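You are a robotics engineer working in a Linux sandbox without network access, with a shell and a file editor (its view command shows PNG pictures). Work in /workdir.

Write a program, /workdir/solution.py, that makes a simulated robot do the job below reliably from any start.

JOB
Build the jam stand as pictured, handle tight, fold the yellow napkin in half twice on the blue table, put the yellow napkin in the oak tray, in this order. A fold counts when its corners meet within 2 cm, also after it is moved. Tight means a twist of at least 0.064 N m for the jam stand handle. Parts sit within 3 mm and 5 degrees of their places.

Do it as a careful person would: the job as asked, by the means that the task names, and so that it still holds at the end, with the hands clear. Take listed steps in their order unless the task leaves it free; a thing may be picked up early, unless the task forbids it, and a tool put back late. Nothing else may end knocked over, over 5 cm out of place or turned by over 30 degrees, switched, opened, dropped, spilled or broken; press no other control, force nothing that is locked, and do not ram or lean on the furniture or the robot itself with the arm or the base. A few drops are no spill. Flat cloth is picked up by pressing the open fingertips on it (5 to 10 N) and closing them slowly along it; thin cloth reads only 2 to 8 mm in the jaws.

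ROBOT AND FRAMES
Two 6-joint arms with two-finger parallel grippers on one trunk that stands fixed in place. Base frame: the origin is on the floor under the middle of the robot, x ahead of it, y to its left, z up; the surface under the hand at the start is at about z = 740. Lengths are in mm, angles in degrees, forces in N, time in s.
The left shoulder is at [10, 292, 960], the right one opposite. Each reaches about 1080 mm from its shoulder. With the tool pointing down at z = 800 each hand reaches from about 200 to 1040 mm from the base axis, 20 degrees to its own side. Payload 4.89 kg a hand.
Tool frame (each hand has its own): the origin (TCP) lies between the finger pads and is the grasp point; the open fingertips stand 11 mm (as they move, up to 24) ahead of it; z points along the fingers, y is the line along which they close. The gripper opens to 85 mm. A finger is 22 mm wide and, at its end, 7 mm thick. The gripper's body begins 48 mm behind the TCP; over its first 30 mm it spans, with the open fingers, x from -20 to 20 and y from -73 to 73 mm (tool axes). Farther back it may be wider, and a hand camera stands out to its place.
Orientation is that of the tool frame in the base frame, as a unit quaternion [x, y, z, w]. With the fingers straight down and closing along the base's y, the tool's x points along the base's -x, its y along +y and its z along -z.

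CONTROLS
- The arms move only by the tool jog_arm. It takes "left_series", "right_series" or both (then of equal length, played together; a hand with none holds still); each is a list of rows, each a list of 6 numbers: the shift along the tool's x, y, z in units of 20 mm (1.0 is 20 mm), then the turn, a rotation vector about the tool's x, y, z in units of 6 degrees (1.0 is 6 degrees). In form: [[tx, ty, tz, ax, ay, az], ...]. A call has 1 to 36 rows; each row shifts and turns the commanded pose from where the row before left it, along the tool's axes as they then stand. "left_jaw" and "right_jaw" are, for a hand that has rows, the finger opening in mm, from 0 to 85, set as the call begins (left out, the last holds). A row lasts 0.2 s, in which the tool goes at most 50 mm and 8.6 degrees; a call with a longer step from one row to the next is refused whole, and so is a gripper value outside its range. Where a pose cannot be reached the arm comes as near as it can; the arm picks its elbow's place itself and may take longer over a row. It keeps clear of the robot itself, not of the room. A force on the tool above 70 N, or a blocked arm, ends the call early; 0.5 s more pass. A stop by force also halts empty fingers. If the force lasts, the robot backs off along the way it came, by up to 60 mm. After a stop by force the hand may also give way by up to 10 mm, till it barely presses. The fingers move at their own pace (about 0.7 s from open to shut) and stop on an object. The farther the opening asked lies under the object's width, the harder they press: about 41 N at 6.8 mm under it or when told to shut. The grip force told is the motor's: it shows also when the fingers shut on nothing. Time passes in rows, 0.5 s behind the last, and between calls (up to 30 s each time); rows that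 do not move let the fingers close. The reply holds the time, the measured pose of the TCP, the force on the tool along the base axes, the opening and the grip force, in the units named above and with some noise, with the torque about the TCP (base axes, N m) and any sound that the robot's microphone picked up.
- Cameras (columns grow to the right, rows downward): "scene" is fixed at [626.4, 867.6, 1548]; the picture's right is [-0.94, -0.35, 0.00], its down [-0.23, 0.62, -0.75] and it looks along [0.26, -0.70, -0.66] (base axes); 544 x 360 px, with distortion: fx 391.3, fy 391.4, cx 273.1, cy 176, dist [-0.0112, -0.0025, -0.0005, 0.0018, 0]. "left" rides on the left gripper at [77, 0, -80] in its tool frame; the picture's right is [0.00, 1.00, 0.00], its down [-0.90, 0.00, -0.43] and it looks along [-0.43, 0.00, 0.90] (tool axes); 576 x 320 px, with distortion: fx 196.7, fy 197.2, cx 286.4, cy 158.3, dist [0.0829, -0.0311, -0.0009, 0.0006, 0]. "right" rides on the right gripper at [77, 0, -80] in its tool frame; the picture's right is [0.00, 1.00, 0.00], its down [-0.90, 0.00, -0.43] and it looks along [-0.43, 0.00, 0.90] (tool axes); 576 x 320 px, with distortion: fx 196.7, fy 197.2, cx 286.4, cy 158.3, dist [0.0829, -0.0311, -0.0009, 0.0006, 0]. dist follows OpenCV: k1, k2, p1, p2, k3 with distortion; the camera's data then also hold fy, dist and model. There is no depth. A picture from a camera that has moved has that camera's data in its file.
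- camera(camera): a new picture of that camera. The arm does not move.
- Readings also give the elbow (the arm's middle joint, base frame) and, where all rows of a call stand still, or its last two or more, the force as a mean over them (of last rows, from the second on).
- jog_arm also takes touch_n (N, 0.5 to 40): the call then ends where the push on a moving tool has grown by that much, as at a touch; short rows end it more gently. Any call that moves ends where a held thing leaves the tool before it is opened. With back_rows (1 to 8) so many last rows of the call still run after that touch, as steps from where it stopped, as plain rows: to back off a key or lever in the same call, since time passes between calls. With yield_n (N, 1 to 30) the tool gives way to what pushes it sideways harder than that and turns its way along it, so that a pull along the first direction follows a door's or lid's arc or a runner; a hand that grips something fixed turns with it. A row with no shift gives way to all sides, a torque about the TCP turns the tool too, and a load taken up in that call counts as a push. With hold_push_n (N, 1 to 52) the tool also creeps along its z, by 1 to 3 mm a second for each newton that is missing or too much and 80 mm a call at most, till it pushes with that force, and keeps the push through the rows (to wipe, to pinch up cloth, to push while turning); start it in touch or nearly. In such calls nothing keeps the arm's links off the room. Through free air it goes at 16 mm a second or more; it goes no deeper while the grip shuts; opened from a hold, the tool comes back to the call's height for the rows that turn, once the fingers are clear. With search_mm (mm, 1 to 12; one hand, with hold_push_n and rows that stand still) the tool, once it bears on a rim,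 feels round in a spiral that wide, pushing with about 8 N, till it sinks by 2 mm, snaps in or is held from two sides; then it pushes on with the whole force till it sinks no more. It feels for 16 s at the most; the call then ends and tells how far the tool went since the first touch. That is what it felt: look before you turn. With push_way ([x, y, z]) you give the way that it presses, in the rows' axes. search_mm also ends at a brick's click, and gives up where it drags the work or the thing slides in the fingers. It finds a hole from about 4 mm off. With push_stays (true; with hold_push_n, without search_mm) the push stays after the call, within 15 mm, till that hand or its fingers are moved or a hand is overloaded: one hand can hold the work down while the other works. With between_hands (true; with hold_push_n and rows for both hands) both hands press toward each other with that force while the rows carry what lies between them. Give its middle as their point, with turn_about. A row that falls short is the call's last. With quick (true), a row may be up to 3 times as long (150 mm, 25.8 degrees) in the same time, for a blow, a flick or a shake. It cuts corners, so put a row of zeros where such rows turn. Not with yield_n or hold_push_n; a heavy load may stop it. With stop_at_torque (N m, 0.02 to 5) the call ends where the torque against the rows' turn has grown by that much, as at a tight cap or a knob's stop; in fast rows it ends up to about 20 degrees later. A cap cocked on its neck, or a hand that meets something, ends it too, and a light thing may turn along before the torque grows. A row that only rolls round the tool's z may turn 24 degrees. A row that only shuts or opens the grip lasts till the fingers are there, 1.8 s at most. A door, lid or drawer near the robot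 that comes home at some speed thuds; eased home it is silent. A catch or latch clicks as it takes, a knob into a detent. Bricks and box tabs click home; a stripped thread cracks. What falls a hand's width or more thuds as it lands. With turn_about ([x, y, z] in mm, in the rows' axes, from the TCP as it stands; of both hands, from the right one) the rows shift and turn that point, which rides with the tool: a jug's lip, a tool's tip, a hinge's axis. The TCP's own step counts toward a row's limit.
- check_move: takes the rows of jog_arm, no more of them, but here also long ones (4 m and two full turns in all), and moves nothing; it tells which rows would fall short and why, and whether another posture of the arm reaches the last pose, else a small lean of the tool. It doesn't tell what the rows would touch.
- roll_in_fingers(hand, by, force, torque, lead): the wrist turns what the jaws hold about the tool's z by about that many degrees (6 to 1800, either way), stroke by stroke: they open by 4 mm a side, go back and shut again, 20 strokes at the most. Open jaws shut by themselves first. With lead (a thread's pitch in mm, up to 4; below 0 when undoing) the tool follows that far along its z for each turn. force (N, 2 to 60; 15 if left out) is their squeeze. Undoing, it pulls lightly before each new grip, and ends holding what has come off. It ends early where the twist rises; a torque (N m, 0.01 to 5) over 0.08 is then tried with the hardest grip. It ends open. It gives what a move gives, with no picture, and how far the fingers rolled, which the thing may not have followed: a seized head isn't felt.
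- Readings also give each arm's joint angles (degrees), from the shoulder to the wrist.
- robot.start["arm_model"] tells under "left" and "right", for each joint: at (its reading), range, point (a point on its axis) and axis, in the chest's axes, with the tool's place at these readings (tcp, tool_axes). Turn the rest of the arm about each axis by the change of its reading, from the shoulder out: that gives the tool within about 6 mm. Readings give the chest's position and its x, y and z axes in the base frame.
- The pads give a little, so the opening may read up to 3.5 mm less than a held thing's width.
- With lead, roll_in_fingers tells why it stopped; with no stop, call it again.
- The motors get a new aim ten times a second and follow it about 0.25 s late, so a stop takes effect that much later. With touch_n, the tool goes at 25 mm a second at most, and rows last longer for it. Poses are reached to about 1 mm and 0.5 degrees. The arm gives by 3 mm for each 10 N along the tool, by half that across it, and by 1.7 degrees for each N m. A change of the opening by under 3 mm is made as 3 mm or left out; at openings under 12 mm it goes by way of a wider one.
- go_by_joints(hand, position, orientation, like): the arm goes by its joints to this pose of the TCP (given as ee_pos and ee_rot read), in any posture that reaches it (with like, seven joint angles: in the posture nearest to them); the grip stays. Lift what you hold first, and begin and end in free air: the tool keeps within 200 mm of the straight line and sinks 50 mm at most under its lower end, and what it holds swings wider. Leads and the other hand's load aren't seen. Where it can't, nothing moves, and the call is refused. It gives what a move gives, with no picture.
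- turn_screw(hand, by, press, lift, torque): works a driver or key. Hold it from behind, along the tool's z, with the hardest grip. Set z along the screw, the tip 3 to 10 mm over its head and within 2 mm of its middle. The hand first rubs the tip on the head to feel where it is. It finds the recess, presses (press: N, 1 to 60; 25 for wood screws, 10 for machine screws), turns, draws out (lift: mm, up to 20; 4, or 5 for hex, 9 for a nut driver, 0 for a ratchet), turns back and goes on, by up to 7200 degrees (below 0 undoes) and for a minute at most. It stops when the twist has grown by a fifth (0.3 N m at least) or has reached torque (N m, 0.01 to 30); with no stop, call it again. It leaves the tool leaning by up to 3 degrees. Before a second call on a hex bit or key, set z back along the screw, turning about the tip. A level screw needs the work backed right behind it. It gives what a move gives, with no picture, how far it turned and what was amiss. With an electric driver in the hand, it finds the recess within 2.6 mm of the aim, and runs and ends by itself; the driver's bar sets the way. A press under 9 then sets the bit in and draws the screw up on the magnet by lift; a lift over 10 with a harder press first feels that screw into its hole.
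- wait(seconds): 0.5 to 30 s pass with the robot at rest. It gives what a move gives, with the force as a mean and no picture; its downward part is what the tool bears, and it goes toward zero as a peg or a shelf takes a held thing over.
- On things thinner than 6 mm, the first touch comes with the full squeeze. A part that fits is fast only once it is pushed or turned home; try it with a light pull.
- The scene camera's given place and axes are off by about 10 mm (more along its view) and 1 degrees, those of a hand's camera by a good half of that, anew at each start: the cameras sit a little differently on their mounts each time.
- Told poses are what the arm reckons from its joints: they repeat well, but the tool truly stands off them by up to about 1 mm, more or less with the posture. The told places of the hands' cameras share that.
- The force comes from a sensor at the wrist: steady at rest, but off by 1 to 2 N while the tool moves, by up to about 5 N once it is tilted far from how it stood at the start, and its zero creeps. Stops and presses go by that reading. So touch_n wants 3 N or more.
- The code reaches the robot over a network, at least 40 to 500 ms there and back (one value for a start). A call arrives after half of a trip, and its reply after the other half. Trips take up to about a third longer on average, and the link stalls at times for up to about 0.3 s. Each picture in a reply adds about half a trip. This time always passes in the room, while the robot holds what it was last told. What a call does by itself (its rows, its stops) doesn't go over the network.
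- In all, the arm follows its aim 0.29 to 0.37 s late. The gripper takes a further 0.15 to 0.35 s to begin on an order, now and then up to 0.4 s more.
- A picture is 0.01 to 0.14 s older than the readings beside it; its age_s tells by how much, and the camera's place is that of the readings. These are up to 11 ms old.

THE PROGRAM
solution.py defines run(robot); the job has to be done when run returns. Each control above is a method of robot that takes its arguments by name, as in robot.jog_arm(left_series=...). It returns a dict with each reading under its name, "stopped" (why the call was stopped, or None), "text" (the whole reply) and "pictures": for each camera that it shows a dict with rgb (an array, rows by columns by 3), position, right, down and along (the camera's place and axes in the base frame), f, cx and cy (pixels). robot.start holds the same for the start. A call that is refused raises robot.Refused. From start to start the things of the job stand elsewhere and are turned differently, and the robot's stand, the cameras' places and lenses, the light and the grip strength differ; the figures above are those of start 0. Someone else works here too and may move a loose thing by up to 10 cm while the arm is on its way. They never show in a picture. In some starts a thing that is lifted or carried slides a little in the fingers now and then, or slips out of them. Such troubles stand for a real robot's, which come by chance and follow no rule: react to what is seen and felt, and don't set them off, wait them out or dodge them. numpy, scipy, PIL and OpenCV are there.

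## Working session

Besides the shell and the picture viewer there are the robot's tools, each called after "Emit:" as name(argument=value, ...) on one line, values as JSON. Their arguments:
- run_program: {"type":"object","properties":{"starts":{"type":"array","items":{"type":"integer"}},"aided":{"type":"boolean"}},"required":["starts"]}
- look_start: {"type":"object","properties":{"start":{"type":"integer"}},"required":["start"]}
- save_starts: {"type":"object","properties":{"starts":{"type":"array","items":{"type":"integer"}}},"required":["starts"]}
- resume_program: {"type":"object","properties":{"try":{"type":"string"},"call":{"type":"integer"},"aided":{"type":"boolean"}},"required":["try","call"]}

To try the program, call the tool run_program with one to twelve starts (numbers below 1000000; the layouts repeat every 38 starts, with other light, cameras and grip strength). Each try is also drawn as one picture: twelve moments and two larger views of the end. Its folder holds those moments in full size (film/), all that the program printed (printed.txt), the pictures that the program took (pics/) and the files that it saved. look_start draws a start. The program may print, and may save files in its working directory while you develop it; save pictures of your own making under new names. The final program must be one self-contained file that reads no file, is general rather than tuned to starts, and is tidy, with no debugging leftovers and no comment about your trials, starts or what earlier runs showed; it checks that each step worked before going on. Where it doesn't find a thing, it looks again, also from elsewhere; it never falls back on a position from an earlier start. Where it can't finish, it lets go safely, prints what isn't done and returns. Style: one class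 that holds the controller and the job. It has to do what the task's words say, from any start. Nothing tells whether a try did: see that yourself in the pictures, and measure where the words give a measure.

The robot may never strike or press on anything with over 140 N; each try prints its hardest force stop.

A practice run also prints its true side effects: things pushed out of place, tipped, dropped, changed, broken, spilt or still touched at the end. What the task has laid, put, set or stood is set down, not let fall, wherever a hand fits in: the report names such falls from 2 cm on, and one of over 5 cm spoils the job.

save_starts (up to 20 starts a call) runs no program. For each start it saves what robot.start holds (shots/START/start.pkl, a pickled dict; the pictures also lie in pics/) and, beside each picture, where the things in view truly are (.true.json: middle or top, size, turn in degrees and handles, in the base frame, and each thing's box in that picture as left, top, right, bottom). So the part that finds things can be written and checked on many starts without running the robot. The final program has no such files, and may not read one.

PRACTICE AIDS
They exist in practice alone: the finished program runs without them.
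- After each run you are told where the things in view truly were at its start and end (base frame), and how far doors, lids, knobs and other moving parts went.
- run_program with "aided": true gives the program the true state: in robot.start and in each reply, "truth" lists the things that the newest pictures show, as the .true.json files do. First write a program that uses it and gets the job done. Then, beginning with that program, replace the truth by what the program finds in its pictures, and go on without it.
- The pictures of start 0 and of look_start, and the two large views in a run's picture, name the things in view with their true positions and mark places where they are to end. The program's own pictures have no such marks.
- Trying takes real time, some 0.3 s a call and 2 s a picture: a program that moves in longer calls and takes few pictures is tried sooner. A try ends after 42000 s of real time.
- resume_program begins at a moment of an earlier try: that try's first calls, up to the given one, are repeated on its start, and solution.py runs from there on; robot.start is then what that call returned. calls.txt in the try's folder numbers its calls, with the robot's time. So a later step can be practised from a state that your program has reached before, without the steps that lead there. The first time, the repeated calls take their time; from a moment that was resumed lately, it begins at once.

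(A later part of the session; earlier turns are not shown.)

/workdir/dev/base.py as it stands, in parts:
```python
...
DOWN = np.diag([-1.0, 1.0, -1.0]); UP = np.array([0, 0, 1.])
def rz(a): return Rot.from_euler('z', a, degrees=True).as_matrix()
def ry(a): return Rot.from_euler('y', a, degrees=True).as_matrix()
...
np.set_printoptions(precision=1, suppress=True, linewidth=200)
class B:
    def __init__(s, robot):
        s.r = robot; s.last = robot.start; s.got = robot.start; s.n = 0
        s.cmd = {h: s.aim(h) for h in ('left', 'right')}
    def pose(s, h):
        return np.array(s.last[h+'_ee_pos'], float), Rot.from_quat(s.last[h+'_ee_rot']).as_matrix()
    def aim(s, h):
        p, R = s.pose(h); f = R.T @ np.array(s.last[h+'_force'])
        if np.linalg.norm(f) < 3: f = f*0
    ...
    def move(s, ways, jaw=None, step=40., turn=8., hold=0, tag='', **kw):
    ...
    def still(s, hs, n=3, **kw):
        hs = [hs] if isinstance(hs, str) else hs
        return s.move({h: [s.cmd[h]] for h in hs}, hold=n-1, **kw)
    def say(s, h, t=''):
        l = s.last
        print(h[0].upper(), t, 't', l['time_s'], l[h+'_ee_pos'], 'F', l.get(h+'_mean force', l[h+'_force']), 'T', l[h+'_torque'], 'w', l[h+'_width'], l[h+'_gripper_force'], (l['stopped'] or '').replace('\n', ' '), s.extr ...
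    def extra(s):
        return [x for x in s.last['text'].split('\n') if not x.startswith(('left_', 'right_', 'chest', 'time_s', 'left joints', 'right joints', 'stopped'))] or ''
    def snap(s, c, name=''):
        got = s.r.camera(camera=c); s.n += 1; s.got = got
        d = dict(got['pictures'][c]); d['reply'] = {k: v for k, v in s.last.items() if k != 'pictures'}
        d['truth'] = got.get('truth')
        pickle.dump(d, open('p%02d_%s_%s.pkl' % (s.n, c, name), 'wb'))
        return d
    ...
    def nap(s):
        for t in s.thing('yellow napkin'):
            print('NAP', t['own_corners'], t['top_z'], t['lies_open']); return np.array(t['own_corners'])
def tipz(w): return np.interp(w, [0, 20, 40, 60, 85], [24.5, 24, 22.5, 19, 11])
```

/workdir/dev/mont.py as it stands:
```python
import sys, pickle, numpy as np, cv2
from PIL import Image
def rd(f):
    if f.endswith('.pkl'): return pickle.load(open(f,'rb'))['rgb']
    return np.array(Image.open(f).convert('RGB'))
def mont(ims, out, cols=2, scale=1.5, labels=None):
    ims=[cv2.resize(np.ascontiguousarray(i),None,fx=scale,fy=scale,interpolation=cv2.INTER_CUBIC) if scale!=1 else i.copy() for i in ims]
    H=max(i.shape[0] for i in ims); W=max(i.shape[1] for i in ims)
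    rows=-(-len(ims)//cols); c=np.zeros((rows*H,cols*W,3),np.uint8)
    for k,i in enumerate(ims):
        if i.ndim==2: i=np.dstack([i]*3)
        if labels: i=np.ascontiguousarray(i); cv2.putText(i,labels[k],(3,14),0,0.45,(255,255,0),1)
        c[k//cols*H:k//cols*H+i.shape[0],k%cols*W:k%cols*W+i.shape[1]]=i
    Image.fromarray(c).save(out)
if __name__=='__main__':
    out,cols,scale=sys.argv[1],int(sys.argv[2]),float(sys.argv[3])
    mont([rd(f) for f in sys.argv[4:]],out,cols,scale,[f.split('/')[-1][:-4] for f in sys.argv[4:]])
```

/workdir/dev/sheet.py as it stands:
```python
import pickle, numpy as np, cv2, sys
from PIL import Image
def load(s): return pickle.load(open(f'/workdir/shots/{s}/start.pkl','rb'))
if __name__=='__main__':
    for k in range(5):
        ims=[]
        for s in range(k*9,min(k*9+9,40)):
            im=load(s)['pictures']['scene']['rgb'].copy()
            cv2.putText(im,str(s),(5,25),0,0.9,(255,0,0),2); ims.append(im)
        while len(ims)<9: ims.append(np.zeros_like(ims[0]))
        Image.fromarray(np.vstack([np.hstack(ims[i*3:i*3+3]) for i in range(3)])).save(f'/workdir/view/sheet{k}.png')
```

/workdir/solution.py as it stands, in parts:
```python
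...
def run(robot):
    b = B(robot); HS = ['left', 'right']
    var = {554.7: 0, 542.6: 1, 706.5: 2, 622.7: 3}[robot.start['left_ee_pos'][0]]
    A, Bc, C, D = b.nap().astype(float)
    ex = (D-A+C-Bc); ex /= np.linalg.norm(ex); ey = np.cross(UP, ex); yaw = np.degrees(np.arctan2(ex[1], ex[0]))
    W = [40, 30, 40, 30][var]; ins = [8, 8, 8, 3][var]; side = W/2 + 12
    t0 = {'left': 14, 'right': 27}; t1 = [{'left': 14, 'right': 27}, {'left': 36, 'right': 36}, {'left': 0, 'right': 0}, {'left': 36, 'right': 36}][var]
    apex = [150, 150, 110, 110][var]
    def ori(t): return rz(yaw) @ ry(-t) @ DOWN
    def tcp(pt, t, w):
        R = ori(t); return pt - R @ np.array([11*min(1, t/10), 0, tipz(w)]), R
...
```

View /workdir/view/a.png

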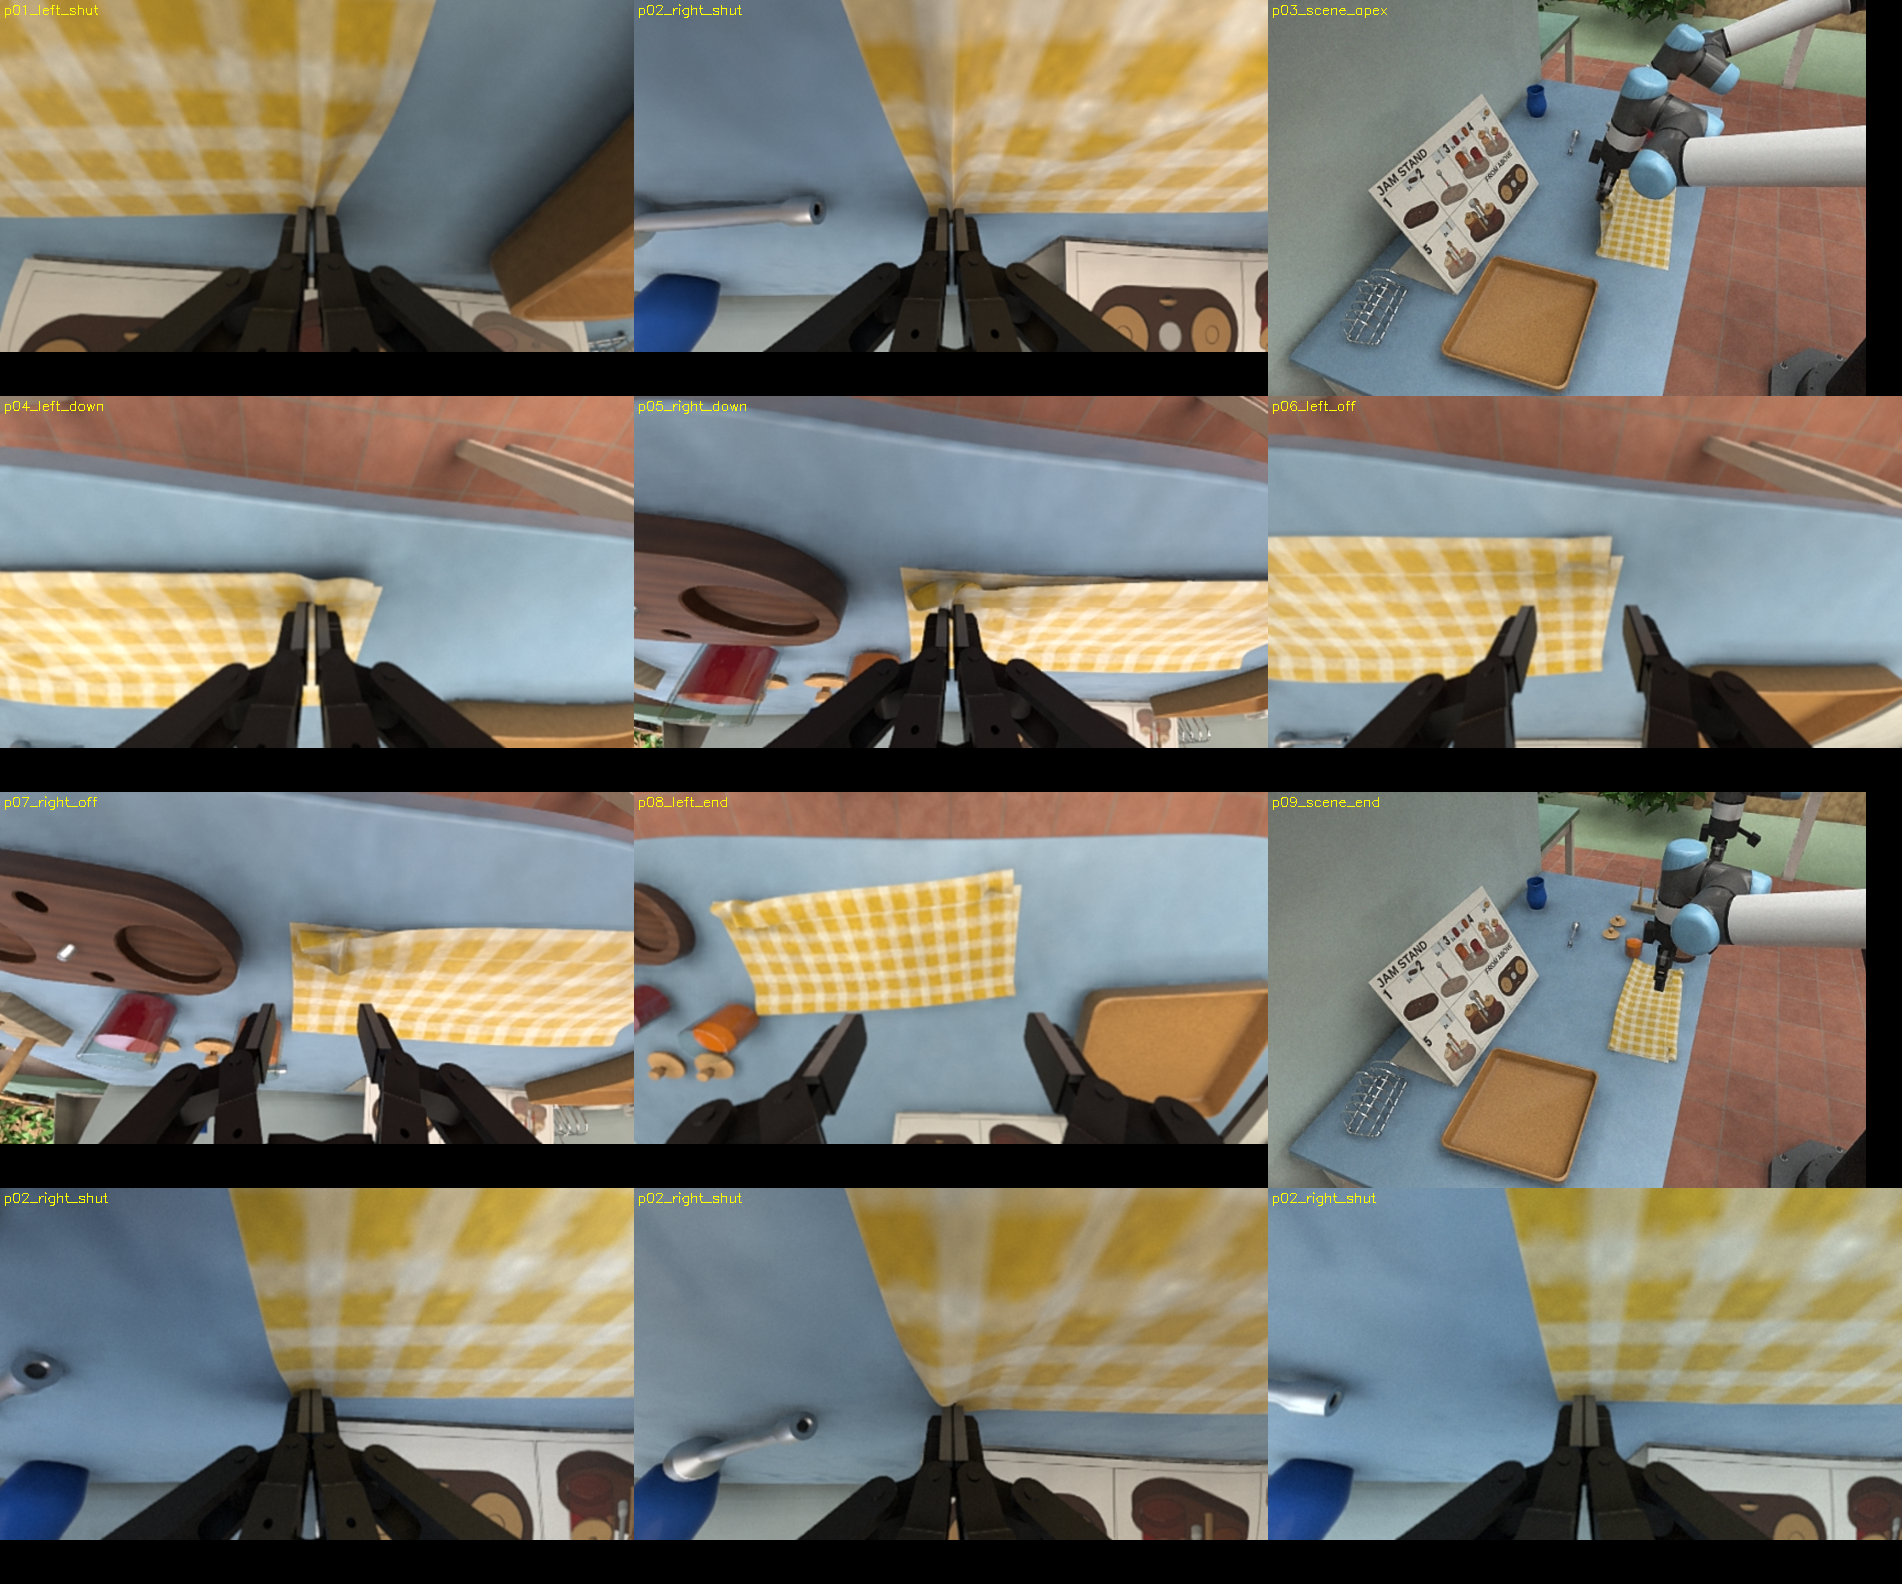

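```bash
cd /workdir && python3 - <<'E'
import sys; sys.path.insert(0,'dev')
from sheet import load
s=open('dev/base.py').read()
s=s.replace("class B:","""LOG = open('log.txt', 'w', buffering=1)
def log(*a): print(*a, file=LOG)
class B:""").replace("print(h[0]","log(h[0]").replace("print('NAP'","log('NAP'")
s=s.replace("(l['stopped'] or '').replace('\\n', ' ')","(l['stopped'] or '').replace('\\n', ' ')[:70]")
s+="STARTS = %r\n"%{tuple(load(k)['left_ee_pos'][:2]):k for k in range(40)}
s+="""def which(robot):
    p = robot.start['left_ee_pos']; return STARTS[min(STARTS, key=lambda k: abs(k[0]-p[0]) + abs(k[1]-p[1]))]
"""
open('dev/base.py','w').write(s)
E
cat > dev/e4.py <<'E'
def run(robot):
    b = B(robot); HS = ['left', 'right']; SG = {'left': 1, 'right': -1}
    var = which(robot)
    A, Bc, C, D = b.nap().astype(float)
    ex = (D-A+C-Bc); ex /= np.linalg.norm(ex); ey = np.cross(UP, ex); yaw = np.degrees(np.arctan2(ex[1], ex[0]))
    #      top   W  ins  t1  zrel slack side
    top, W, ins, t1, zr, slack, out = [(0, 40, 10, 27, 10, 4, 12), (0, 40, 10, 38, 30, 4, 12), (1, 40, 10, 80, 15, 4, 12), (1, 40, 10, 80, 30, 4, 12),
           (1, 40, 10, 95, 25, 4, 12), (1, 30, 6, 80, 20, 4, 10), (1, 40, 5, 60, 20, 0, 12), (0, 30, 6, 38, 20, 15, 10)][var]
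    log('VAR', var, top, W, ins, t1, zr, slack, out)
    side = W/2 + out; t0 = {'left': 14, 'right': 27}; apex = 140
    def ori(h, t, f=0):
        if not top: return rz(yaw) @ ry(-t) @ DOWN
        return rz(yaw - (7 if h == 'right' else 0)) @ ry(-t) @ DOWN @ rz(SG[h]*(180 - 9*f))
    def tcp(pt, R, w):
        return pt - R @ np.array([-11*np.sign(R[2, 0]), 0, tipz(w)]), R
    src = {'left': D - ins*ex - side*ey, 'right': C - ins*ex + side*ey}
    dst = {'left': A + ins*ex - side*ey, 'right': Bc + ins*ex + side*ey}
    b.move({h: [(np.array([750, SG[h]*250, 980]), DOWN @ rz(SG[h]*100*top)), (np.r_[src[h][:2]-[80, 0], 950], ori(h, t0[h])), tcp(src[h] + 12*UP, ori(h, t0[h]), W)] for h in HS}, jaw=W)
    for h in HS:
        b.move({h: [tcp(src[h] - 6*UP, ori(h, t0[h]), W)]}, step=3, touch_n=4, tag='touch')
    b.still(HS, 2, hold_push_n=7, tag='press')
    b.move({h: [(b.cmd[h][0] - SG[h]*ey*W/2, b.cmd[h][1])] for h in HS}, step=7, hold=2, jaw=0, hold_push_n=7, tag='pinch')
    b.snap('left', 'shut'); b.nap(); b.snap('right', 'shut')
    def at(h, f, z, g): return tcp(src[h]*(1-f) + dst[h]*f + z*UP - SG[h]*ey*(W/2 + slack), ori(h, t0[h]*(1-g) + t1*g, g), 0)
    def path(pts, **kw): b.move({h: [at(h, *x) for x in pts] for h in HS}, **kw)
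    path([(0.02, 20, 0.05), (0.25, apex*0.65, 0.4), (0.5, apex, 0.7)], step=20)
    b.snap('scene', 'apex'); b.nap()
    path([(0.75, apex*0.6, 0.95), (0.92, zr + 15, 1), (1, zr, 1)], step=20)
    b.snap('left', 'down'); b.nap(); b.snap('right', 'down')
    b.still(HS, 3, jaw=30)
    b.move({h: [(b.cmd[h][0] - 30*b.cmd[h][1][:, 2] + 10*UP, None), (b.cmd[h][0] - 30*b.cmd[h][1][:, 2] + 150*UP, None)] for h in HS}, step=20)
    b.move({'left': [([650, 200, 950], DOWN @ rz(100*top)), ([710, 20, 900], DOWN)], 'right': [([650, -300, 1000], DOWN @ rz(-100*top)), ([650, -300, 1000], DOWN)]}, jaw=85)
    b.snap('left', 'end'); b.nap()
E
cat dev/base.py dev/e4.py > solution.py
```

```text
(no output)
```

Emit:
run_program(starts=[0,1,2,3,4,5,6,7], aided=true)

```text
start 0: the program ran to its end; ended at 29 s after 16 calls; force stops 0; side effects: none; picture: runs/007_start0/film.png
truly, at the start (base frame, mm): jam stand base middle [686.0, -294.0, 755.0], turned -94.0 degrees; marmalade pot middle [827.0, -198.0, 770.0], turned -97.0 degrees; jam pot lid middle [920.0, -272.0, 754.0], turned -82.0 degrees; raspberry jam pot middle [796.0, -308.0, 770.0], turned -99.0 degrees; jam pot lid middle [918.0, -349.0, 754.0], turned -91.0 degrees; jam spoon middle [822.0, -463.0, 804.0], turned -94.0 degrees; jam spoon middle [874.0, -467.0, 804.0], turned -94.0 degrees; jam stand handle middle [1033.0, -222.0, 751.0], turned -166.0 degrees; yellow napkin middle [835.0, 25.0, 741.0], its own corners [[637.0, 177.0, 741.0], [679.0, -172.0, 741.0], [1034.0, -129.0, 741.0], [991.0, 221.0, 741.0]], 99% lying open; blue table top [960.0, 20.0, 740.0], turned -90.0 degrees; napkin tray top [903.0, 428.0, 745.0], turned -87.0 degrees; spoon block middle [848.0, -465.0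, 751.0], turned -94.0 degrees
truly, at the end (base frame, mm): jam stand base middle [686.0, -294.0, 755.0], turned -94.0 degrees; marmalade pot middle [827.0, -198.0, 770.0], turned -97.0 degrees; jam pot lid middle [920.0, -272.0, 754.0], turned -82.0 degrees; raspberry jam pot middle [796.0, -308.0, 770.0], turned -99.0 degrees; jam pot lid middle [918.0, -349.0, 754.0], turned -91.0 degrees; jam spoon middle [822.0, -463.0, 804.0], turned -94.0 degrees; jam spoon middle [874.0, -467.0, 804.0], turned -94.0 degrees; jam stand handle middle [1033.0, -222.0, 751.0], turned -166.0 degrees; yellow napkin middle [730.0, 14.0, 743.0], its own corners [[635.0, 179.0, 741.0], [684.0, -174.0, 741.0], [696.0, -143.0, 748.0], [668.0, 131.0, 761.0]], 47% lying open; blue table top [960.0, 20.0, 740.0], turned -90.0 degrees; napkin tray top [903.0, 428.0, 745.0], turned -87.0 degrees; spoon block middle [848.0, -465.0, 751.0], turned -94.0 degrees

start 1: the program ran to its end; ended at 30 s after 16 calls; force stops 0; side effects: none; picture: runs/007_start1/film.png
truly, at the start (base frame, mm): jam stand base middle [704.0, -285.0, 755.0], turned -93.0 degrees; marmalade pot middle [822.0, -205.0, 770.0], turned -96.0 degrees; jam pot lid middle [928.0, -221.0, 754.0], turned -99.0 degrees; raspberry jam pot middle [800.0, -281.0, 770.0], turned -88.0 degrees; jam pot lid middle [888.0, -361.0, 754.0], turned -81.0 degrees; jam spoon middle [851.0, -464.0, 804.0], turned -98.0 degrees; jam spoon middle [903.0, -471.0, 804.0], turned -98.0 degrees; jam stand handle middle [1040.0, -272.0, 751.0], turned -144.0 degrees; yellow napkin middle [835.0, 25.0, 741.0], its own corners [[637.0, 177.0, 741.0], [679.0, -172.0, 741.0], [1034.0, -129.0, 741.0], [991.0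, 221.0, 741.0]], 99% lying open; blue table top [960.0, 20.0, 740.0], turned -90.0 degrees; napkin tray top [812.0, 425.0, 745.0], turned -91.0 degrees
truly, at the end (base frame, mm): jam stand base middle [704.0, -285.0, 755.0], turned -93.0 degrees; marmalade pot middle [822.0, -205.0, 770.0], turned -96.0 degrees; jam pot lid middle [928.0, -221.0, 754.0], turned -99.0 degrees; raspberry jam pot middle [800.0, -281.0, 770.0], turned -88.0 degrees; jam pot lid middle [888.0, -361.0, 754.0], turned -81.0 degrees; jam spoon middle [851.0, -464.0, 804.0], turned -98.0 degrees; jam spoon middle [903.0, -471.0, 804.0], turned -98.0 degrees; jam stand handle middle [1040.0, -272.0, 751.0], turned -144.0 degrees; yellow napkin middle [733.0, 14.0, 743.0], its own corners [[636.0, 178.0, 741.0], [687.0, -175.0, 741.0], [703.0, -143.0, 742.0], [686.0, 179.0, 743.0]], 45% lying open; blue table top [960.0, 20.0, 740.0], turned -90.0 degrees; napkin tray top [812.0, 425.0, 745.0], turned -91.0 degrees; spoon block middle [877.0, -468.0, 751.0], turned -98.0 degrees; oak tray middle [812.0, 425.0, 757.0], turned -91.0 degrees

start 2: the program ran to its end; ended at 35 s after 16 calls; force stops 0; side effects: none; picture: runs/007_start2/film.png
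truly, at the start (base frame, mm): jam stand base middle [679.0, -274.0, 755.0], turned -85.0 degrees; marmalade pot middle [789.0, -224.0, 770.0], turned -117.0 degrees; jam pot lid middle [887.0, -236.0, 754.0], turned -77.0 degrees; raspberry jam pot middle [793.0, -317.0, 770.0], turned -100.0 degrees; jam pot lid middle [891.0, -385.0, 754.0], turned -96.0 degrees; jam spoon middle [757.0, -424.0, 804.0], turned -90.0 degrees; jam spoon middle [809.0, -424.0, 804.0], turned -90.0 degrees; jam stand handle middle [1080.0, -227.0, 751.0], turned -142.0 degrees; yellow napkin middle [835.0, 25.0, 741.0], its own corners [[637.0, 177.0, 741.0], [679.0, -172.0, 741.0], [1034.0, -129.0, 741.0], [991.0, 221.0, 741.0]], 99% lying open; blue table top [960.0, 20.0, 740.0], turned -90.0 degrees; napkin tray top [921.0, 396.0, 745.0], turned -102.0 degrees; oak tray middle [921.0, 396.0, 757.0], turned -102.0 degrees; spoon block middle [783.0, -424.0, 751.0], turned -90.0 degrees
truly, at the end (base frame, mm): jam stand base middle [679.0, -274.0, 755.0], turned -85.0 degrees; marmalade pot middle [789.0, -224.0, 770.0], turned -117.0 degrees; jam pot lid middle [887.0, -236.0, 754.0], turned -77.0 degrees; raspberry jam pot middle [793.0, -317.0, 770.0], turned -100.0 degrees; jam pot lid middle [891.0, -385.0, 754.0], turned -96.0 degrees; jam spoon middle [757.0, -424.0, 804.0], turned -90.0 degrees; jam spoon middle [809.0, -424.0, 804.0], turned -90.0 degrees; jam stand handle middle [1080.0, -227.0, 751.0], turned -142.0 degrees; yellow napkin middle [735.0, 15.0, 744.0], its own corners [[639.0, 181.0, 741.0], [687.0, -171.0, 741.0], [641.0, -140.0, 748.0], [618.0, 146.0, 759.0]], 50% lying open; blue table top [960.0, 20.0, 740.0], turned -90.0 degrees; napkin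 tray top [921.0, 396.0, 745.0], turned -102.0 degrees; spoon block middle [783.0, -424.0, 751.0], turned -90.0 degrees

start 3: the program ran to its end; ended at 32 s after 16 calls; force stops 0; side effects: none; picture: runs/007_start3/film.png
truly, at the start (base frame, mm): jam stand base middle [684.0, -273.0, 755.0], turned -89.0 degrees; marmalade pot middle [793.0, -251.0, 770.0], turned -86.0 degrees; jam pot lid middle [913.0, -189.0, 754.0], turned -73.0 degrees; raspberry jam pot middle [804.0, -328.0, 770.0], turned -84.0 degrees; jam pot lid middle [835.0, -411.0, 754.0], turned -102.0 degrees; jam spoon middle [703.0, -433.0, 804.0], turned -91.0 degrees; jam spoon middle [755.0, -433.0, 804.0], turned -91.0 degrees; jam stand handle middle [1019.0, -276.0, 751.0], turned 164.0 degrees; yellow napkin middle [835.0, 25.0, 741.0], its own corners [[637.0, 177.0, 741.0], [679.0, -172.0, 741.0], [1034.0, -129.0, 741.0], [991.0, 221.0, 741.0]], 99% lying open; blue table top [960.0, 20.0, 740.0], turned -90.0 degrees; napkin tray top [939.0, 374.0, 745.0], turned -91.0 degrees; spoon block middle [729.0, -433.0, 751.0], turned -91.0 degrees; oak tray middle [939.0, 374.0, 757.0], turned -91.0 degrees
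truly, at the end (base frame, mm): jam stand base middle [684.0, -273.0, 755.0], turned -89.0 degrees; marmalade pot middle [793.0, -251.0, 770.0], turned -86.0 degrees; jam pot lid middle [913.0, -189.0, 754.0], turned -73.0 degrees; raspberry jam pot middle [804.0, -328.0, 770.0], turned -84.0 degrees; jam pot lid middle [835.0, -411.0, 754.0], turned -102.0 degrees; jam spoon middle [703.0, -433.0, 804.0], turned -91.0 degrees; jam spoon middle [755.0, -433.0, 804.0], turned -91.0 degrees; jam stand handle middle [1019.0, -276.0, 751.0], turned 164.0 degrees; yellow napkin middle [733.0, 13.0, 744.0], its own corners [[638.0, 179.0, 741.0], [685.0, -174.0, 741.0], [643.0, -142.0, 765.0], [612.0, 147.0, 750.0]], 49% lying open; blue table top [960.0, 20.0, 740.0], turned -90.0 degrees; napkin tray top [939.0, 374.0, 745.0], turned -91.0 degrees; spoon block middle [729.0, -433.0, 751.0], turned -91.0 degrees; oak tray middle [939.0, 374.0, 757.0], turned -91.0 degrees

start 4: the program ran to its end; ended at 35 s after 16 calls; force stops 0; side effects: none; picture: runs/007_start4/film.png
truly, at the start (base frame, mm): jam stand base middle [682.0, -297.0, 755.0], turned -92.0 degrees; marmalade pot middle [806.0, -239.0, 770.0], turned -96.0 degrees; jam pot lid middle [882.0, -289.0, 754.0], turned -87.0 degrees; raspberry jam pot middle [808.0, -329.0, 770.0], turned -89.0 degrees; jam pot lid middle [963.0, -352.0, 754.0], turned -106.0 degrees; jam spoon middle [852.0, -455.0, 804.0], turned -90.0 degrees; jam spoon middle [904.0, -455.0, 804.0], turned -90.0 degrees; jam stand handle middle [955.0, -234.0, 751.0], turned -169.0 degrees; yellow napkin middle [835.0, 25.0, 741.0], its own corners [[637.0, 177.0, 741.0], [679.0, -172.0, 741.0],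 [1034.0, -129.0, 741.0], [991.0, 221.0, 741.0]], 99% lying open; blue table top [960.0, 20.0, 740.0], turned -90.0 degrees; napkin tray top [763.0, 411.0, 745.0], turned -86.0 degrees; spoon block middle [878.0, -455.0, 751.0], turned -90.0 degrees; oak tray middle [763.0, 411.0, 757.0], turned -86.0 degrees
truly, at the end (base frame, mm): jam stand base middle [682.0, -297.0, 755.0], turned -92.0 degrees; marmalade pot middle [806.0, -239.0, 770.0], turned -96.0 degrees; jam pot lid middle [882.0, -289.0, 754.0], turned -87.0 degrees; raspberry jam pot middle [808.0, -329.0, 770.0], turned -89.0 degrees; jam pot lid middle [963.0, -352.0, 754.0], turned -106.0 degrees; jam spoon middle [852.0, -455.0, 804.0], turned -90.0 degrees; jam spoon middle [904.0, -455.0, 804.0], turned -90.0 degrees; jam stand handle middle [955.0, -234.0, 751.0], turned -169.0 degrees; yellow napkin middle [780.0, 17.0, 745.0], its own corners [[640.0, 180.0, 741.0], [689.0, -174.0, 741.0], [795.0, -140.0, 746.0], [706.0, 125.0, 749.0]], 56% lying open; blue table top [960.0, 20.0, 740.0], turned -90.0 degrees; napkin tray top [763.0, 411.0, 745.0], turned -86.0 degrees; spoon block middle [878.0, -455.0, 751.0], turned -90.0 degrees; oak tray middle [763.0, 411.0, 757.0], turned -86.0 degrees; leaflet middle [1151.0, 104.0, 873.0], turned -90.0 degrees

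start 5: the program ran to its end; ended at 39 s after 16 calls; force stops 0; side effects: none; picture: runs/007_start5/film.png
truly, at the start (base frame, mm): jam stand base middle [687.0, -299.0, 755.0], turned -86.0 degrees; marmalade pot middle [802.0, -210.0, 770.0], turned -85.0 degrees; jam pot lid middle [884.0, -252.0, 754.0], turned -100.0 degrees; raspberry jam pot middle [806.0, -311.0, 770.0], turned -87.0 degrees; jam pot lid middle [926.0, -402.0, 754.0], turned -114.0 degrees; jam spoon middle [739.0, -436.0, 804.0], turned -93.0 degrees; jam spoon middle [790.0, -438.0, 804.0], turned -93.0 degrees; jam stand handle middle [1002.0, -214.0, 751.0], turned -139.0 degrees; yellow napkin middle [835.0, 25.0, 741.0], its own corners [[637.0, 177.0, 741.0], [679.0, -172.0, 741.0], [1034.0, -129.0, 741.0], [991.0, 221.0, 741.0]], 99% lying open; blue table top [960.0, 20.0, 740.0], turned -90.0 degrees; napkin tray top [890.0, 406.0, 745.0], turned -66.0 degrees; spoon block middle [765.0, -437.0, 751.0], turned -93.0 degrees
truly, at the end (base frame, mm): jam stand base middle [687.0, -299.0, 755.0], turned -86.0 degrees; marmalade pot middle [802.0, -210.0, 770.0], turned -85.0 degrees; jam pot lid middle [884.0, -252.0, 754.0], turned -100.0 degrees; raspberry jam pot middle [806.0, -311.0, 770.0], turned -87.0 degrees; jam pot lid middle [926.0, -402.0, 754.0], turned -114.0 degrees; jam spoon middle [739.0, -436.0, 804.0], turned -93.0 degrees; jam spoon middle [790.0, -438.0, 804.0], turned -93.0 degrees; jam stand handle middle [1002.0, -214.0, 751.0], turned -139.0 degrees; yellow napkin middle [739.0, 10.0, 744.0], its own corners [[661.0, 190.0, 741.0], [680.0, -168.0, 741.0], [681.0, -161.0, 748.0], [636.0, 140.0, 756.0]], 46% lying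 open; blue table top [960.0, 20.0, 740.0], turned -90.0 degrees; napkin tray top [890.0, 406.0, 745.0], turned -66.0 degrees; spoon block middle [765.0, -437.0, 751.0], turned -93.0 degrees

start 6: the program ran to its end; ended at 36 s after 16 calls; force stops 0; side effects: none; picture: runs/007_start6/film.png
truly, at the start (base frame, mm): jam stand base middle [672.0, -300.0, 755.0], turned -87.0 degrees; marmalade pot middle [865.0, -198.0, 770.0], turned -96.0 degrees; jam pot lid middle [889.0, -283.0, 754.0], turned -86.0 degrees; raspberry jam pot middle [804.0, -333.0, 770.0], turned -88.0 degrees; jam pot lid middle [920.0, -392.0, 754.0], turned -95.0 degrees; jam spoon middle [791.0, -435.0, 804.0], turned -95.0 degrees; jam spoon middle [843.0, -440.0, 804.0], turned -95.0 degrees; jam stand handle middle [978.0, -275.0, 751.0], turned -163.0 degrees; yellow napkin middle [835.0, 25.0, 741.0], its own corners [[637.0, 177.0, 741.0], [679.0, -172.0, 741.0], [1034.0, -129.0, 741.0], [991.0, 221.0, 741.0]], 99% lying open; blue table top [960.0, 20.0, 740.0], turned -90.0 degrees; napkin tray top [904.0, 417.0, 745.0], turned -74.0 degrees; spoon block middle [817.0, -438.0, 751.0], turned -95.0 degrees
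truly, at the end (base frame, mm): jam stand base middle [672.0, -300.0, 755.0], turned -87.0 degrees; marmalade pot middle [865.0, -198.0, 770.0], turned -96.0 degrees; jam pot lid middle [889.0, -283.0, 754.0], turned -86.0 degrees; raspberry jam pot middle [804.0, -333.0, 770.0], turned -88.0 degrees; jam pot lid middle [920.0, -392.0, 754.0], turned -95.0 degrees; jam spoon middle [791.0, -435.0, 804.0], turned -95.0 degrees; jam spoon middle [843.0, -440.0, 804.0], turned -95.0 degrees; jam stand handle middle [978.0, -275.0, 751.0], turned -163.0 degrees; yellow napkin middle [731.0, 13.0, 744.0], its own corners [[639.0, 180.0, 741.0], [684.0, -174.0, 741.0], [688.0, -127.0, 770.0], [605.0, 147.0, 753.0]], 49% lying open; blue table top [960.0, 20.0, 740.0], turned -90.0 degrees; napkin tray top [904.0, 417.0, 745.0], turned -74.0 degrees; spoon block middle [817.0, -438.0, 751.0], turned -95.0 degrees

start 7: the program ran to its end; ended at 28 s after 16 calls; force stops 0; side effects: none; picture: runs/007_start7/film.png
truly, at the start (base frame, mm): jam stand base middle [695.0, -276.0, 755.0], turned -92.0 degrees; marmalade pot middle [866.0, -183.0, 770.0], turned -91.0 degrees; jam pot lid middle [887.0, -259.0, 754.0], turned -92.0 degrees; raspberry jam pot middle [802.0, -283.0, 770.0], turned -86.0 degrees; jam pot lid middle [903.0, -359.0, 754.0], turned -64.0 degrees; jam spoon middle [720.0, -414.0, 804.0], turned -99.0 degrees; jam spoon middle [771.0, -422.0, 804.0], turned -99.0 degrees; jam stand handle middle [1006.0, -234.0, 751.0], turned 177.0 degrees; yellow napkin middle [835.0, 25.0, 741.0], its own corners [[637.0, 177.0, 741.0], [679.0, -172.0, 741.0], [1034.0, -129.0, 741.0], [991.0, 221.0, 741.0]], 99% lying open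; blue table top [960.0, 20.0, 740.0], turned -90.0 degrees; napkin tray top [881.0, 395.0, 745.0], turned -89.0 degrees; spoon block middle [745.0, -418.0, 751.0], turned -99.0 degrees
truly, at the end (base frame, mm): jam stand base middle [695.0, -276.0, 755.0], turned -92.0 degrees; marmalade pot middle [866.0, -183.0, 770.0], turned -91.0 degrees; jam pot lid middle [887.0, -259.0, 754.0], turned -92.0 degrees; raspberry jam pot middle [802.0, -283.0, 770.0], turned -86.0 degrees; jam pot lid middle [903.0, -359.0, 754.0], turned -64.0 degrees; jam spoon middle [720.0, -414.0, 804.0], turned -99.0 degrees; jam spoon middle [771.0, -422.0, 804.0], turned -99.0 degrees; jam stand handle middle [1006.0, -234.0, 751.0], turned 177.0 degrees; yellow napkin middle [742.0, 18.0, 744.0], its own corners [[651.0, 190.0, 741.0], [683.0, -167.0, 741.0], [686.0, -133.0, 769.0], [636.0, 155.0, 748.0]], 48% lying open; blue table top [960.0, 20.0, 740.0], turned -90.0 degrees; napkin tray top [881.0, 395.0, 745.0], turned -89.0 degrees; spoon block middle [745.0, -418.0, 751.0], turned -99.0 degrees; oak tray middle [881.0, 395.0, 757.0], turned -89.0 degrees
```

```bash
cd /workdir; for d in runs/007_*/; do echo $d $(stat -c %y $d/printed.txt); grep 'VAR\|pinch\|stopped in' $d/log.txt | grep -v touch | cut -c1-160; grep NAP $d/log.txt | sed -n '2p;4,5p'; done; python3 dev/mont.py view/a.png 3 1.1 runs/007_*/p*end.pkl
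```

```text
runs/007_start0/ 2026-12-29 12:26:59.412773548 +0000
VAR 0 0 40 10 27 10 4 12
L pinch err [1.  0.3 1.5] 0.4 t 12.6 [994.4, 169.2, 766.5] F [-0.57, 1.57, 8.91] T [-0.02, 0.01, -0.02] w 3.6 14.2  
R pinch err [1.3 0.8 0.2] 0.4 t 12.6 [1018.7, -77.0, 766.6] F [-0.8, -1.17, 7.86] T [0.08, -0.02, 0.03] w 2.1 7.9  
NAP [[644.0, 182.0, 741.0], [689.0, -174.0, 741.0], [1033.0, -88.0, 740.0], [998.0, 182.0, 741.0]] 755.0 0.93
NAP [[635.0, 179.0, 741.0], [683.0, -174.0, 741.0], [696.0, -118.0, 742.0], [663.0, 136.0, 757.0]] 769.0 0.46
NAP [[635.0, 179.0, 741.0], [684.0, -174.0, 741.0], [696.0, -143.0, 748.0], [668.0, 131.0, 761.0]] 767.0 0.47
runs/007_start1/ 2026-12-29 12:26:56.844773663 +0000
VAR 1 0 40 10 38 30 4 12
L pinch err [1.6 0.1 0.7] 0.5 t 14.1 [993.6, 168.7, 766.8] F [-0.56, 1.06, 8.96] T [0.0, 0.1, 0.02] w 3.6 14.3  
R pinch err [-0.1  0.3  1.4] 0.5 t 14.1 [1019.0, -77.0, 767.2] F [1.15, -0.47, 8.11] T [-0.17, 0.0, -0.1] w 2.4 4.5  
NAP [[643.0, 180.0, 741.0], [689.0, -176.0, 741.0], [1034.0, -90.0, 740.0], [998.0, 183.0, 741.0]] 758.0 0.93
NAP [[636.0, 178.0, 741.0], [687.0, -175.0, 741.0], [697.0, -118.0, 761.0], [662.0, 147.0, 773.0]] 786.0 0.44
NAP [[636.0, 178.0, 741.0], [687.0, -175.0, 741.0], [703.0, -143.0, 742.0], [686.0, 179.0, 743.0]] 766.0 0.45
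runs/007_start2/ 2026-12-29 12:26:57.065931944 +0000
VAR 2 1 40 10 80 15 4 12
L pinch err [ 0.8 -0.6  1.2] 0.2 t 14.7 [994.3, 168.9, 766.5] F [-1.01, -0.19, 7.04] T [0.13, -0.05, 0.01] w 2.4 7.1  
R pinch err [-0.4 -0.7  1.1] 0.2 t 14.7 [1020.1, -79.0, 766.5] F [-0.21, -0.26, 8.43] T [-0.03, 0.03, -0.04] w 2.8 8.0  
NAP [[647.0, 183.0, 741.0], [690.0, -171.0, 741.0], [1036.0, -88.0, 740.0], [999.0, 180.0, 741.0]] 757.0 0.93
NAP [[639.0, 181.0, 741.0], [687.0, -171.0, 741.0], [697.0, -119.0, 766.0], [652.0, 149.0, 758.0]] 773.0 0.48
NAP [[639.0, 181.0, 741.0], [687.0, -171.0, 741.0], [641.0, -140.0, 748.0], [618.0, 146.0, 759.0]] 779.0 0.5
runs/007_start3/ 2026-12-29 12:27:57.431600058 +0000
VAR 3 1 40 10 80 30 4 12
L pinch err [0.5 0.1 2. ] 0.5 t 14.1 [995.2, 169.6, 765.8] F [-1.06, 0.67, 7.89] T [-0.02, 0.01, -0.03] w 1.9 8.6  
R pinch err [ 2.3 -0.6  0.6] 0.1 t 14.1 [1020.2, -78.8, 767.8] F [0.51, 0.32, 8.7] T [-0.17, 0.11, -0.09] w 2.9 5.4  
NAP [[644.0, 181.0, 741.0], [690.0, -175.0, 741.0], [1036.0, -89.0, 740.0], [1000.0, 184.0, 741.0]] 755.0 0.92
NAP [[638.0, 179.0, 741.0], [685.0, -174.0, 741.0], [696.0, -122.0, 780.0], [656.0, 147.0, 774.0]] 784.0 0.46
NAP [[638.0, 179.0, 741.0], [685.0, -174.0, 741.0], [643.0, -142.0, 765.0], [612.0, 147.0, 750.0]] 774.0 0.49
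runs/007_start4/ 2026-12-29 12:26:57.436773636 +0000
VAR 4 1 40 10 95 25 4 12
L pinch err [-0.  -0.1  1.1] 0.5 t 15.3 [994.0, 169.8, 766.3] F [-0.62, 1.84, 8.83] T [0.08, -0.03, 0.0] w 4.8 6.9  
R pinch err [ 1.8 -0.3  0.8] 0.4 t 15.3 [1020.2, -78.8, 766.5] F [-0.83, -2.8, 8.75] T [0.17, -0.11, 0.06] w 2.7 9.0  
L  err [133.5  17.2  95.7] 15.9 t 22.7 [761.5, 138.4, 870.0] F [-1.6, -0.4, -2.6] T [0.07, -0.42, 0.02] w 1.5 34.4 stopped in row 5 (right hand): the arm was bl
R  err [133.1  17.4  95.8] 13.2 t 22.7 [789.9, -99.5, 870.5] F [-0.8, -2.4, 1.2] T [0.05, 0.07, 0.26] w 2.0 7.3 stopped in row 5 (right hand): the arm was block
NAP [[644.0, 182.0, 741.0], [690.0, -174.0, 741.0], [1036.0, -88.0, 740.0], [998.0, 182.0, 741.0]] 755.0 0.92
NAP [[640.0, 180.0, 741.0], [689.0, -174.0, 741.0], [826.0, -103.0, 866.0], [778.0, 165.0, 840.0]] 869.0 0.55
NAP [[640.0, 180.0, 741.0], [689.0, -174.0, 741.0], [795.0, -140.0, 746.0], [706.0, 125.0, 749.0]] 782.0 0.56
runs/007_start5/ 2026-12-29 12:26:56.725800967 +0000
VAR 5 1 30 6 80 20 4 10
L pinch err [0.7 0.4 0.7] 0.6 t 15.6 [996.6, 181.9, 766.7] F [-0.71, 0.06, 6.34] T [-0.2, 0.09, -0.08] w 0.7 35.4  
R pinch err [-0.5  0.6 -0.1] 0.7 t 15.6 [1025.0, -88.6, 768.5] F [1.63, 0.53, 9.54] T [0.16, 0.01, 0.05] w 2.0 36.2  
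NAP [[660.0, 190.0, 741.0], [695.0, -167.0, 741.0], [1039.0, -89.0, 741.0], [989.0, 192.0, 740.0]] 756.0 0.94
NAP [[660.0, 190.0, 741.0], [680.0, -168.0, 741.0], [688.0, -130.0, 770.0], [659.0, 143.0, 763.0]] 771.0 0.44
NAP [[661.0, 190.0, 741.0], [680.0, -168.0, 741.0], [681.0, -161.0, 748.0], [636.0, 140.0, 756.0]] 767.0 0.46
runs/007_start6/ 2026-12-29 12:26:57.302317239 +0000
VAR 6 1 40 5 60 20 0 12
L pinch err [-0.5  5.7  1.3] 0.4 t 15.1 [998.9, 175.2, 767.2] F [0.0, -1.0, 10.0] T [-0.1, 0.16, -0.03] w 3.9 6.8  ['right hand out of reach, approached as far 
R pinch err [  1.2 -12.4   0.6] 0.5 t 15.1 [1024.6, -91.3, 767.3] F [-1.8, -0.8, 7.9] T [-0.06, -0.05, 0.0] w 2.0 3.7  ['right hand out of reach, approached as 
NAP [[645.0, 182.0, 741.0], [686.0, -174.0, 741.0], [1035.0, -101.0, 740.0], [997.0, 189.0, 741.0]] 757.0 0.95
NAP [[639.0, 180.0, 741.0], [684.0, -174.0, 741.0], [684.0, -131.0, 763.0], [659.0, 137.0, 763.0]] 774.0 0.47
NAP [[639.0, 180.0, 741.0], [684.0, -174.0, 741.0], [688.0, -127.0, 770.0], [605.0, 147.0, 753.0]] 771.0 0.49
runs/007_start7/ 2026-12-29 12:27:53.459996941 +0000
VAR 7 0 30 6 38 20 15 10
L pinch err [-0.6  0.2  0.5] 0.3 t 12.2 [997.4, 181.3, 767.5] F [0.84, 1.13, 7.49] T [-0.04, 0.01, 0.0] w 1.6 3.1  
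R pinch err [ 0.3 -0.4  0.2] 0.5 t 12.2 [1026.2, -89.6, 767.4] F [-0.16, -0.9, 7.59] T [0.21, -0.05, 0.05] w 1.6 10.7  
NAP [[652.0, 190.0, 741.0], [687.0, -166.0, 741.0], [1034.0, -100.0, 740.0], [996.0, 194.0, 741.0]] 753.0 0.96
NAP [[651.0, 190.0, 741.0], [683.0, -167.0, 741.0], [687.0, -129.0, 759.0], [667.0, 131.0, 772.0]] 772.0 0.47
NAP [[651.0, 190.0, 741.0], [683.0, -167.0, 741.0], [686.0, -133.0, 769.0], [636.0, 155.0, 748.0]] 772.0 0.48
```

View /workdir/view/a.png

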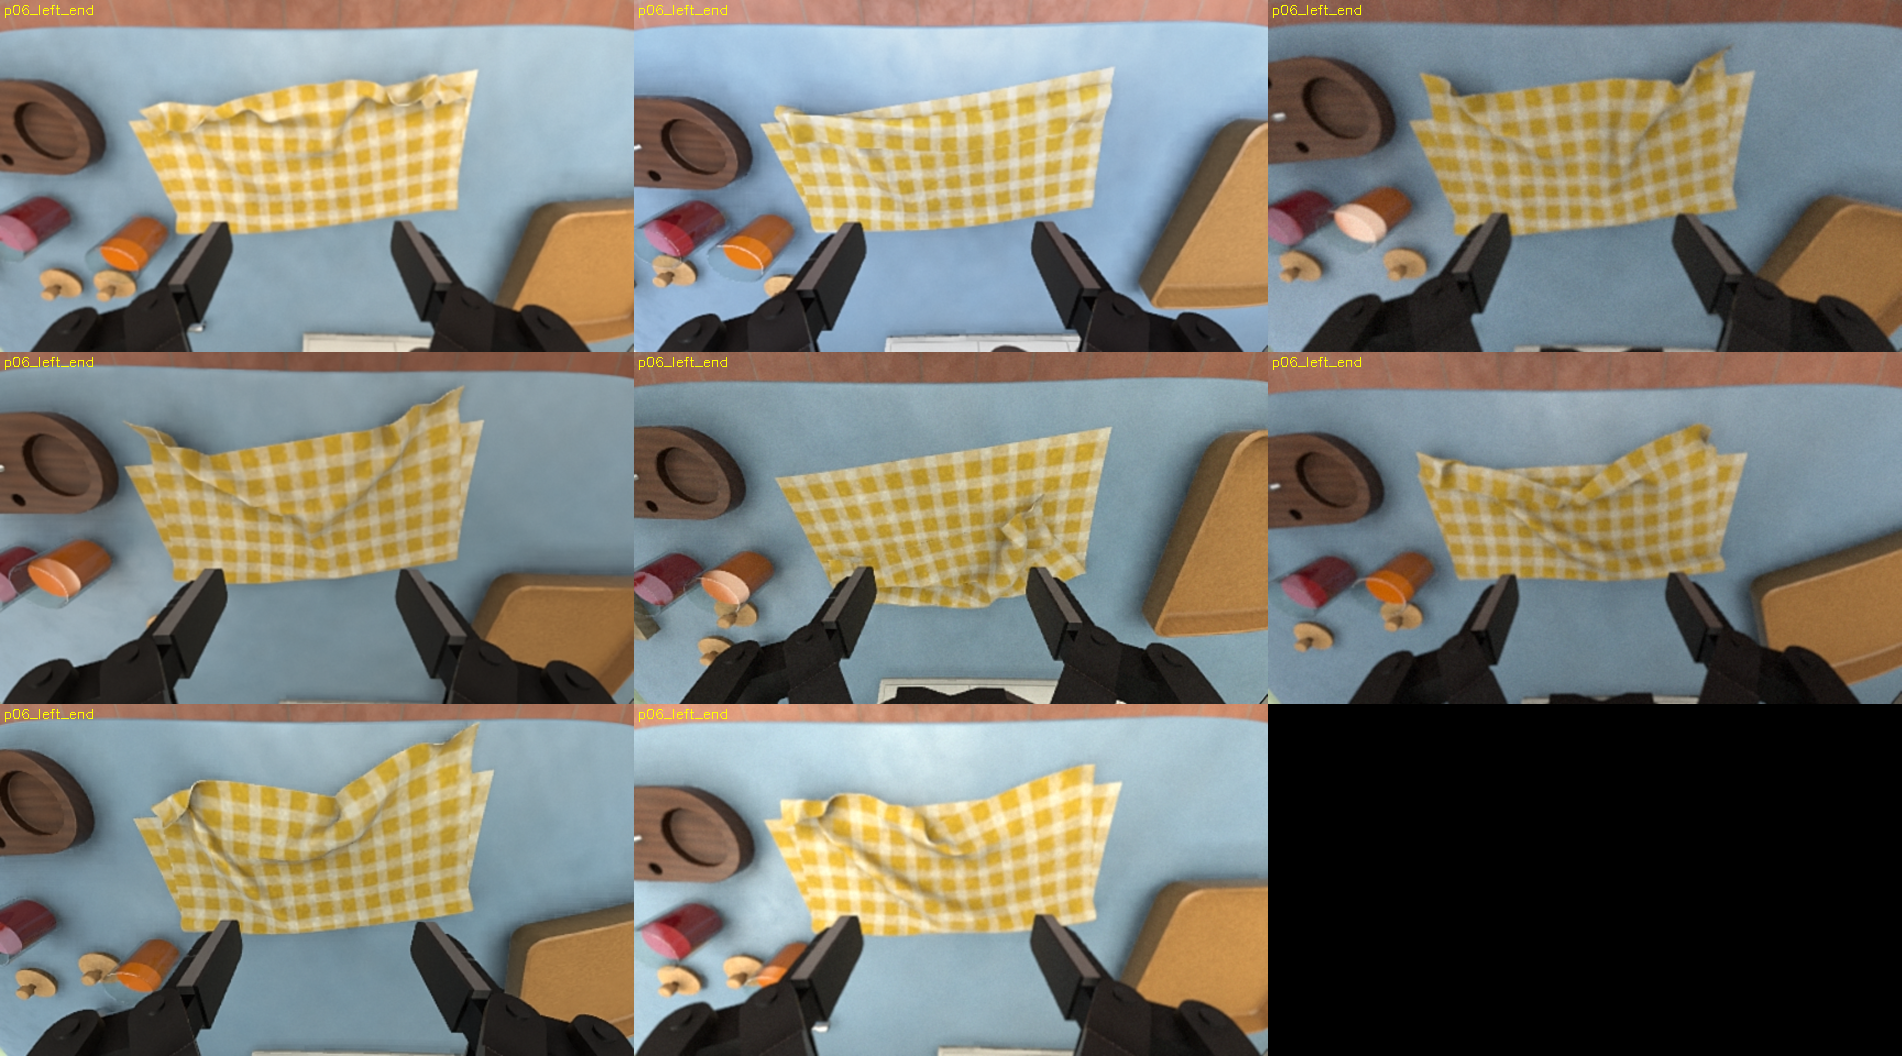

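```bash
cd /workdir; for d in runs/007_*/; do stat -c %y $d/log.txt $d/film.png | tr '\n' ' '; echo; done; cat runs/007_start2/calls.txt | cut -c1-200 | head -30; python3 - <<'E'
import sys; sys.path.insert(0,'dev')
from mont import *
ims=[]
for s in (2,3,5):
    for n in ('p01_left_shut','p04_left_down','p05_right_down'):
        ims.append(rd(f'runs/007_start{s}/{n}.pkl')[110:290,166:406])
mont(ims,'view/a.png',3,2.2)
E
```

```text
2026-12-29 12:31:36.612761099 +0000 1970-01-01 00:00:00.000000000 +0000 
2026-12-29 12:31:18.670700693 +0000 1970-01-01 00:00:00.000000000 +0000 
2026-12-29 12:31:58.798849218 +0000 1970-01-01 00:00:00.000000000 +0000 
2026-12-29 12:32:47.242988344 +0000 1970-01-01 00:00:00.000000000 +0000 
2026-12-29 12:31:36.143067490 +0000 1970-01-01 00:00:00.000000000 +0000 
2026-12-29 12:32:34.040687644 +0000 1970-01-01 00:00:00.000000000 +0000 
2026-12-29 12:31:59.288760081 +0000 1970-01-01 00:00:00.000000000 +0000 
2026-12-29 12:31:59.245554141 +0000 1970-01-01 00:00:00.000000000 +0000 
1 6.6 s jog_arm
2 8.7 s jog_arm
3 10.8 s jog_arm
4 11.9 s jog_arm
5 14.7 s jog_arm
6 14.9 s camera
7 15.2 s camera
8 18.9 s jog_arm
9 19.2 s camera
10 22.9 s jog_arm
11 23.1 s camera
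12 23.5 s camera
13 25.6 s jog_arm
14 28.3 s jog_arm
15 34.3 s jog_arm
16 34.5 s camera
```

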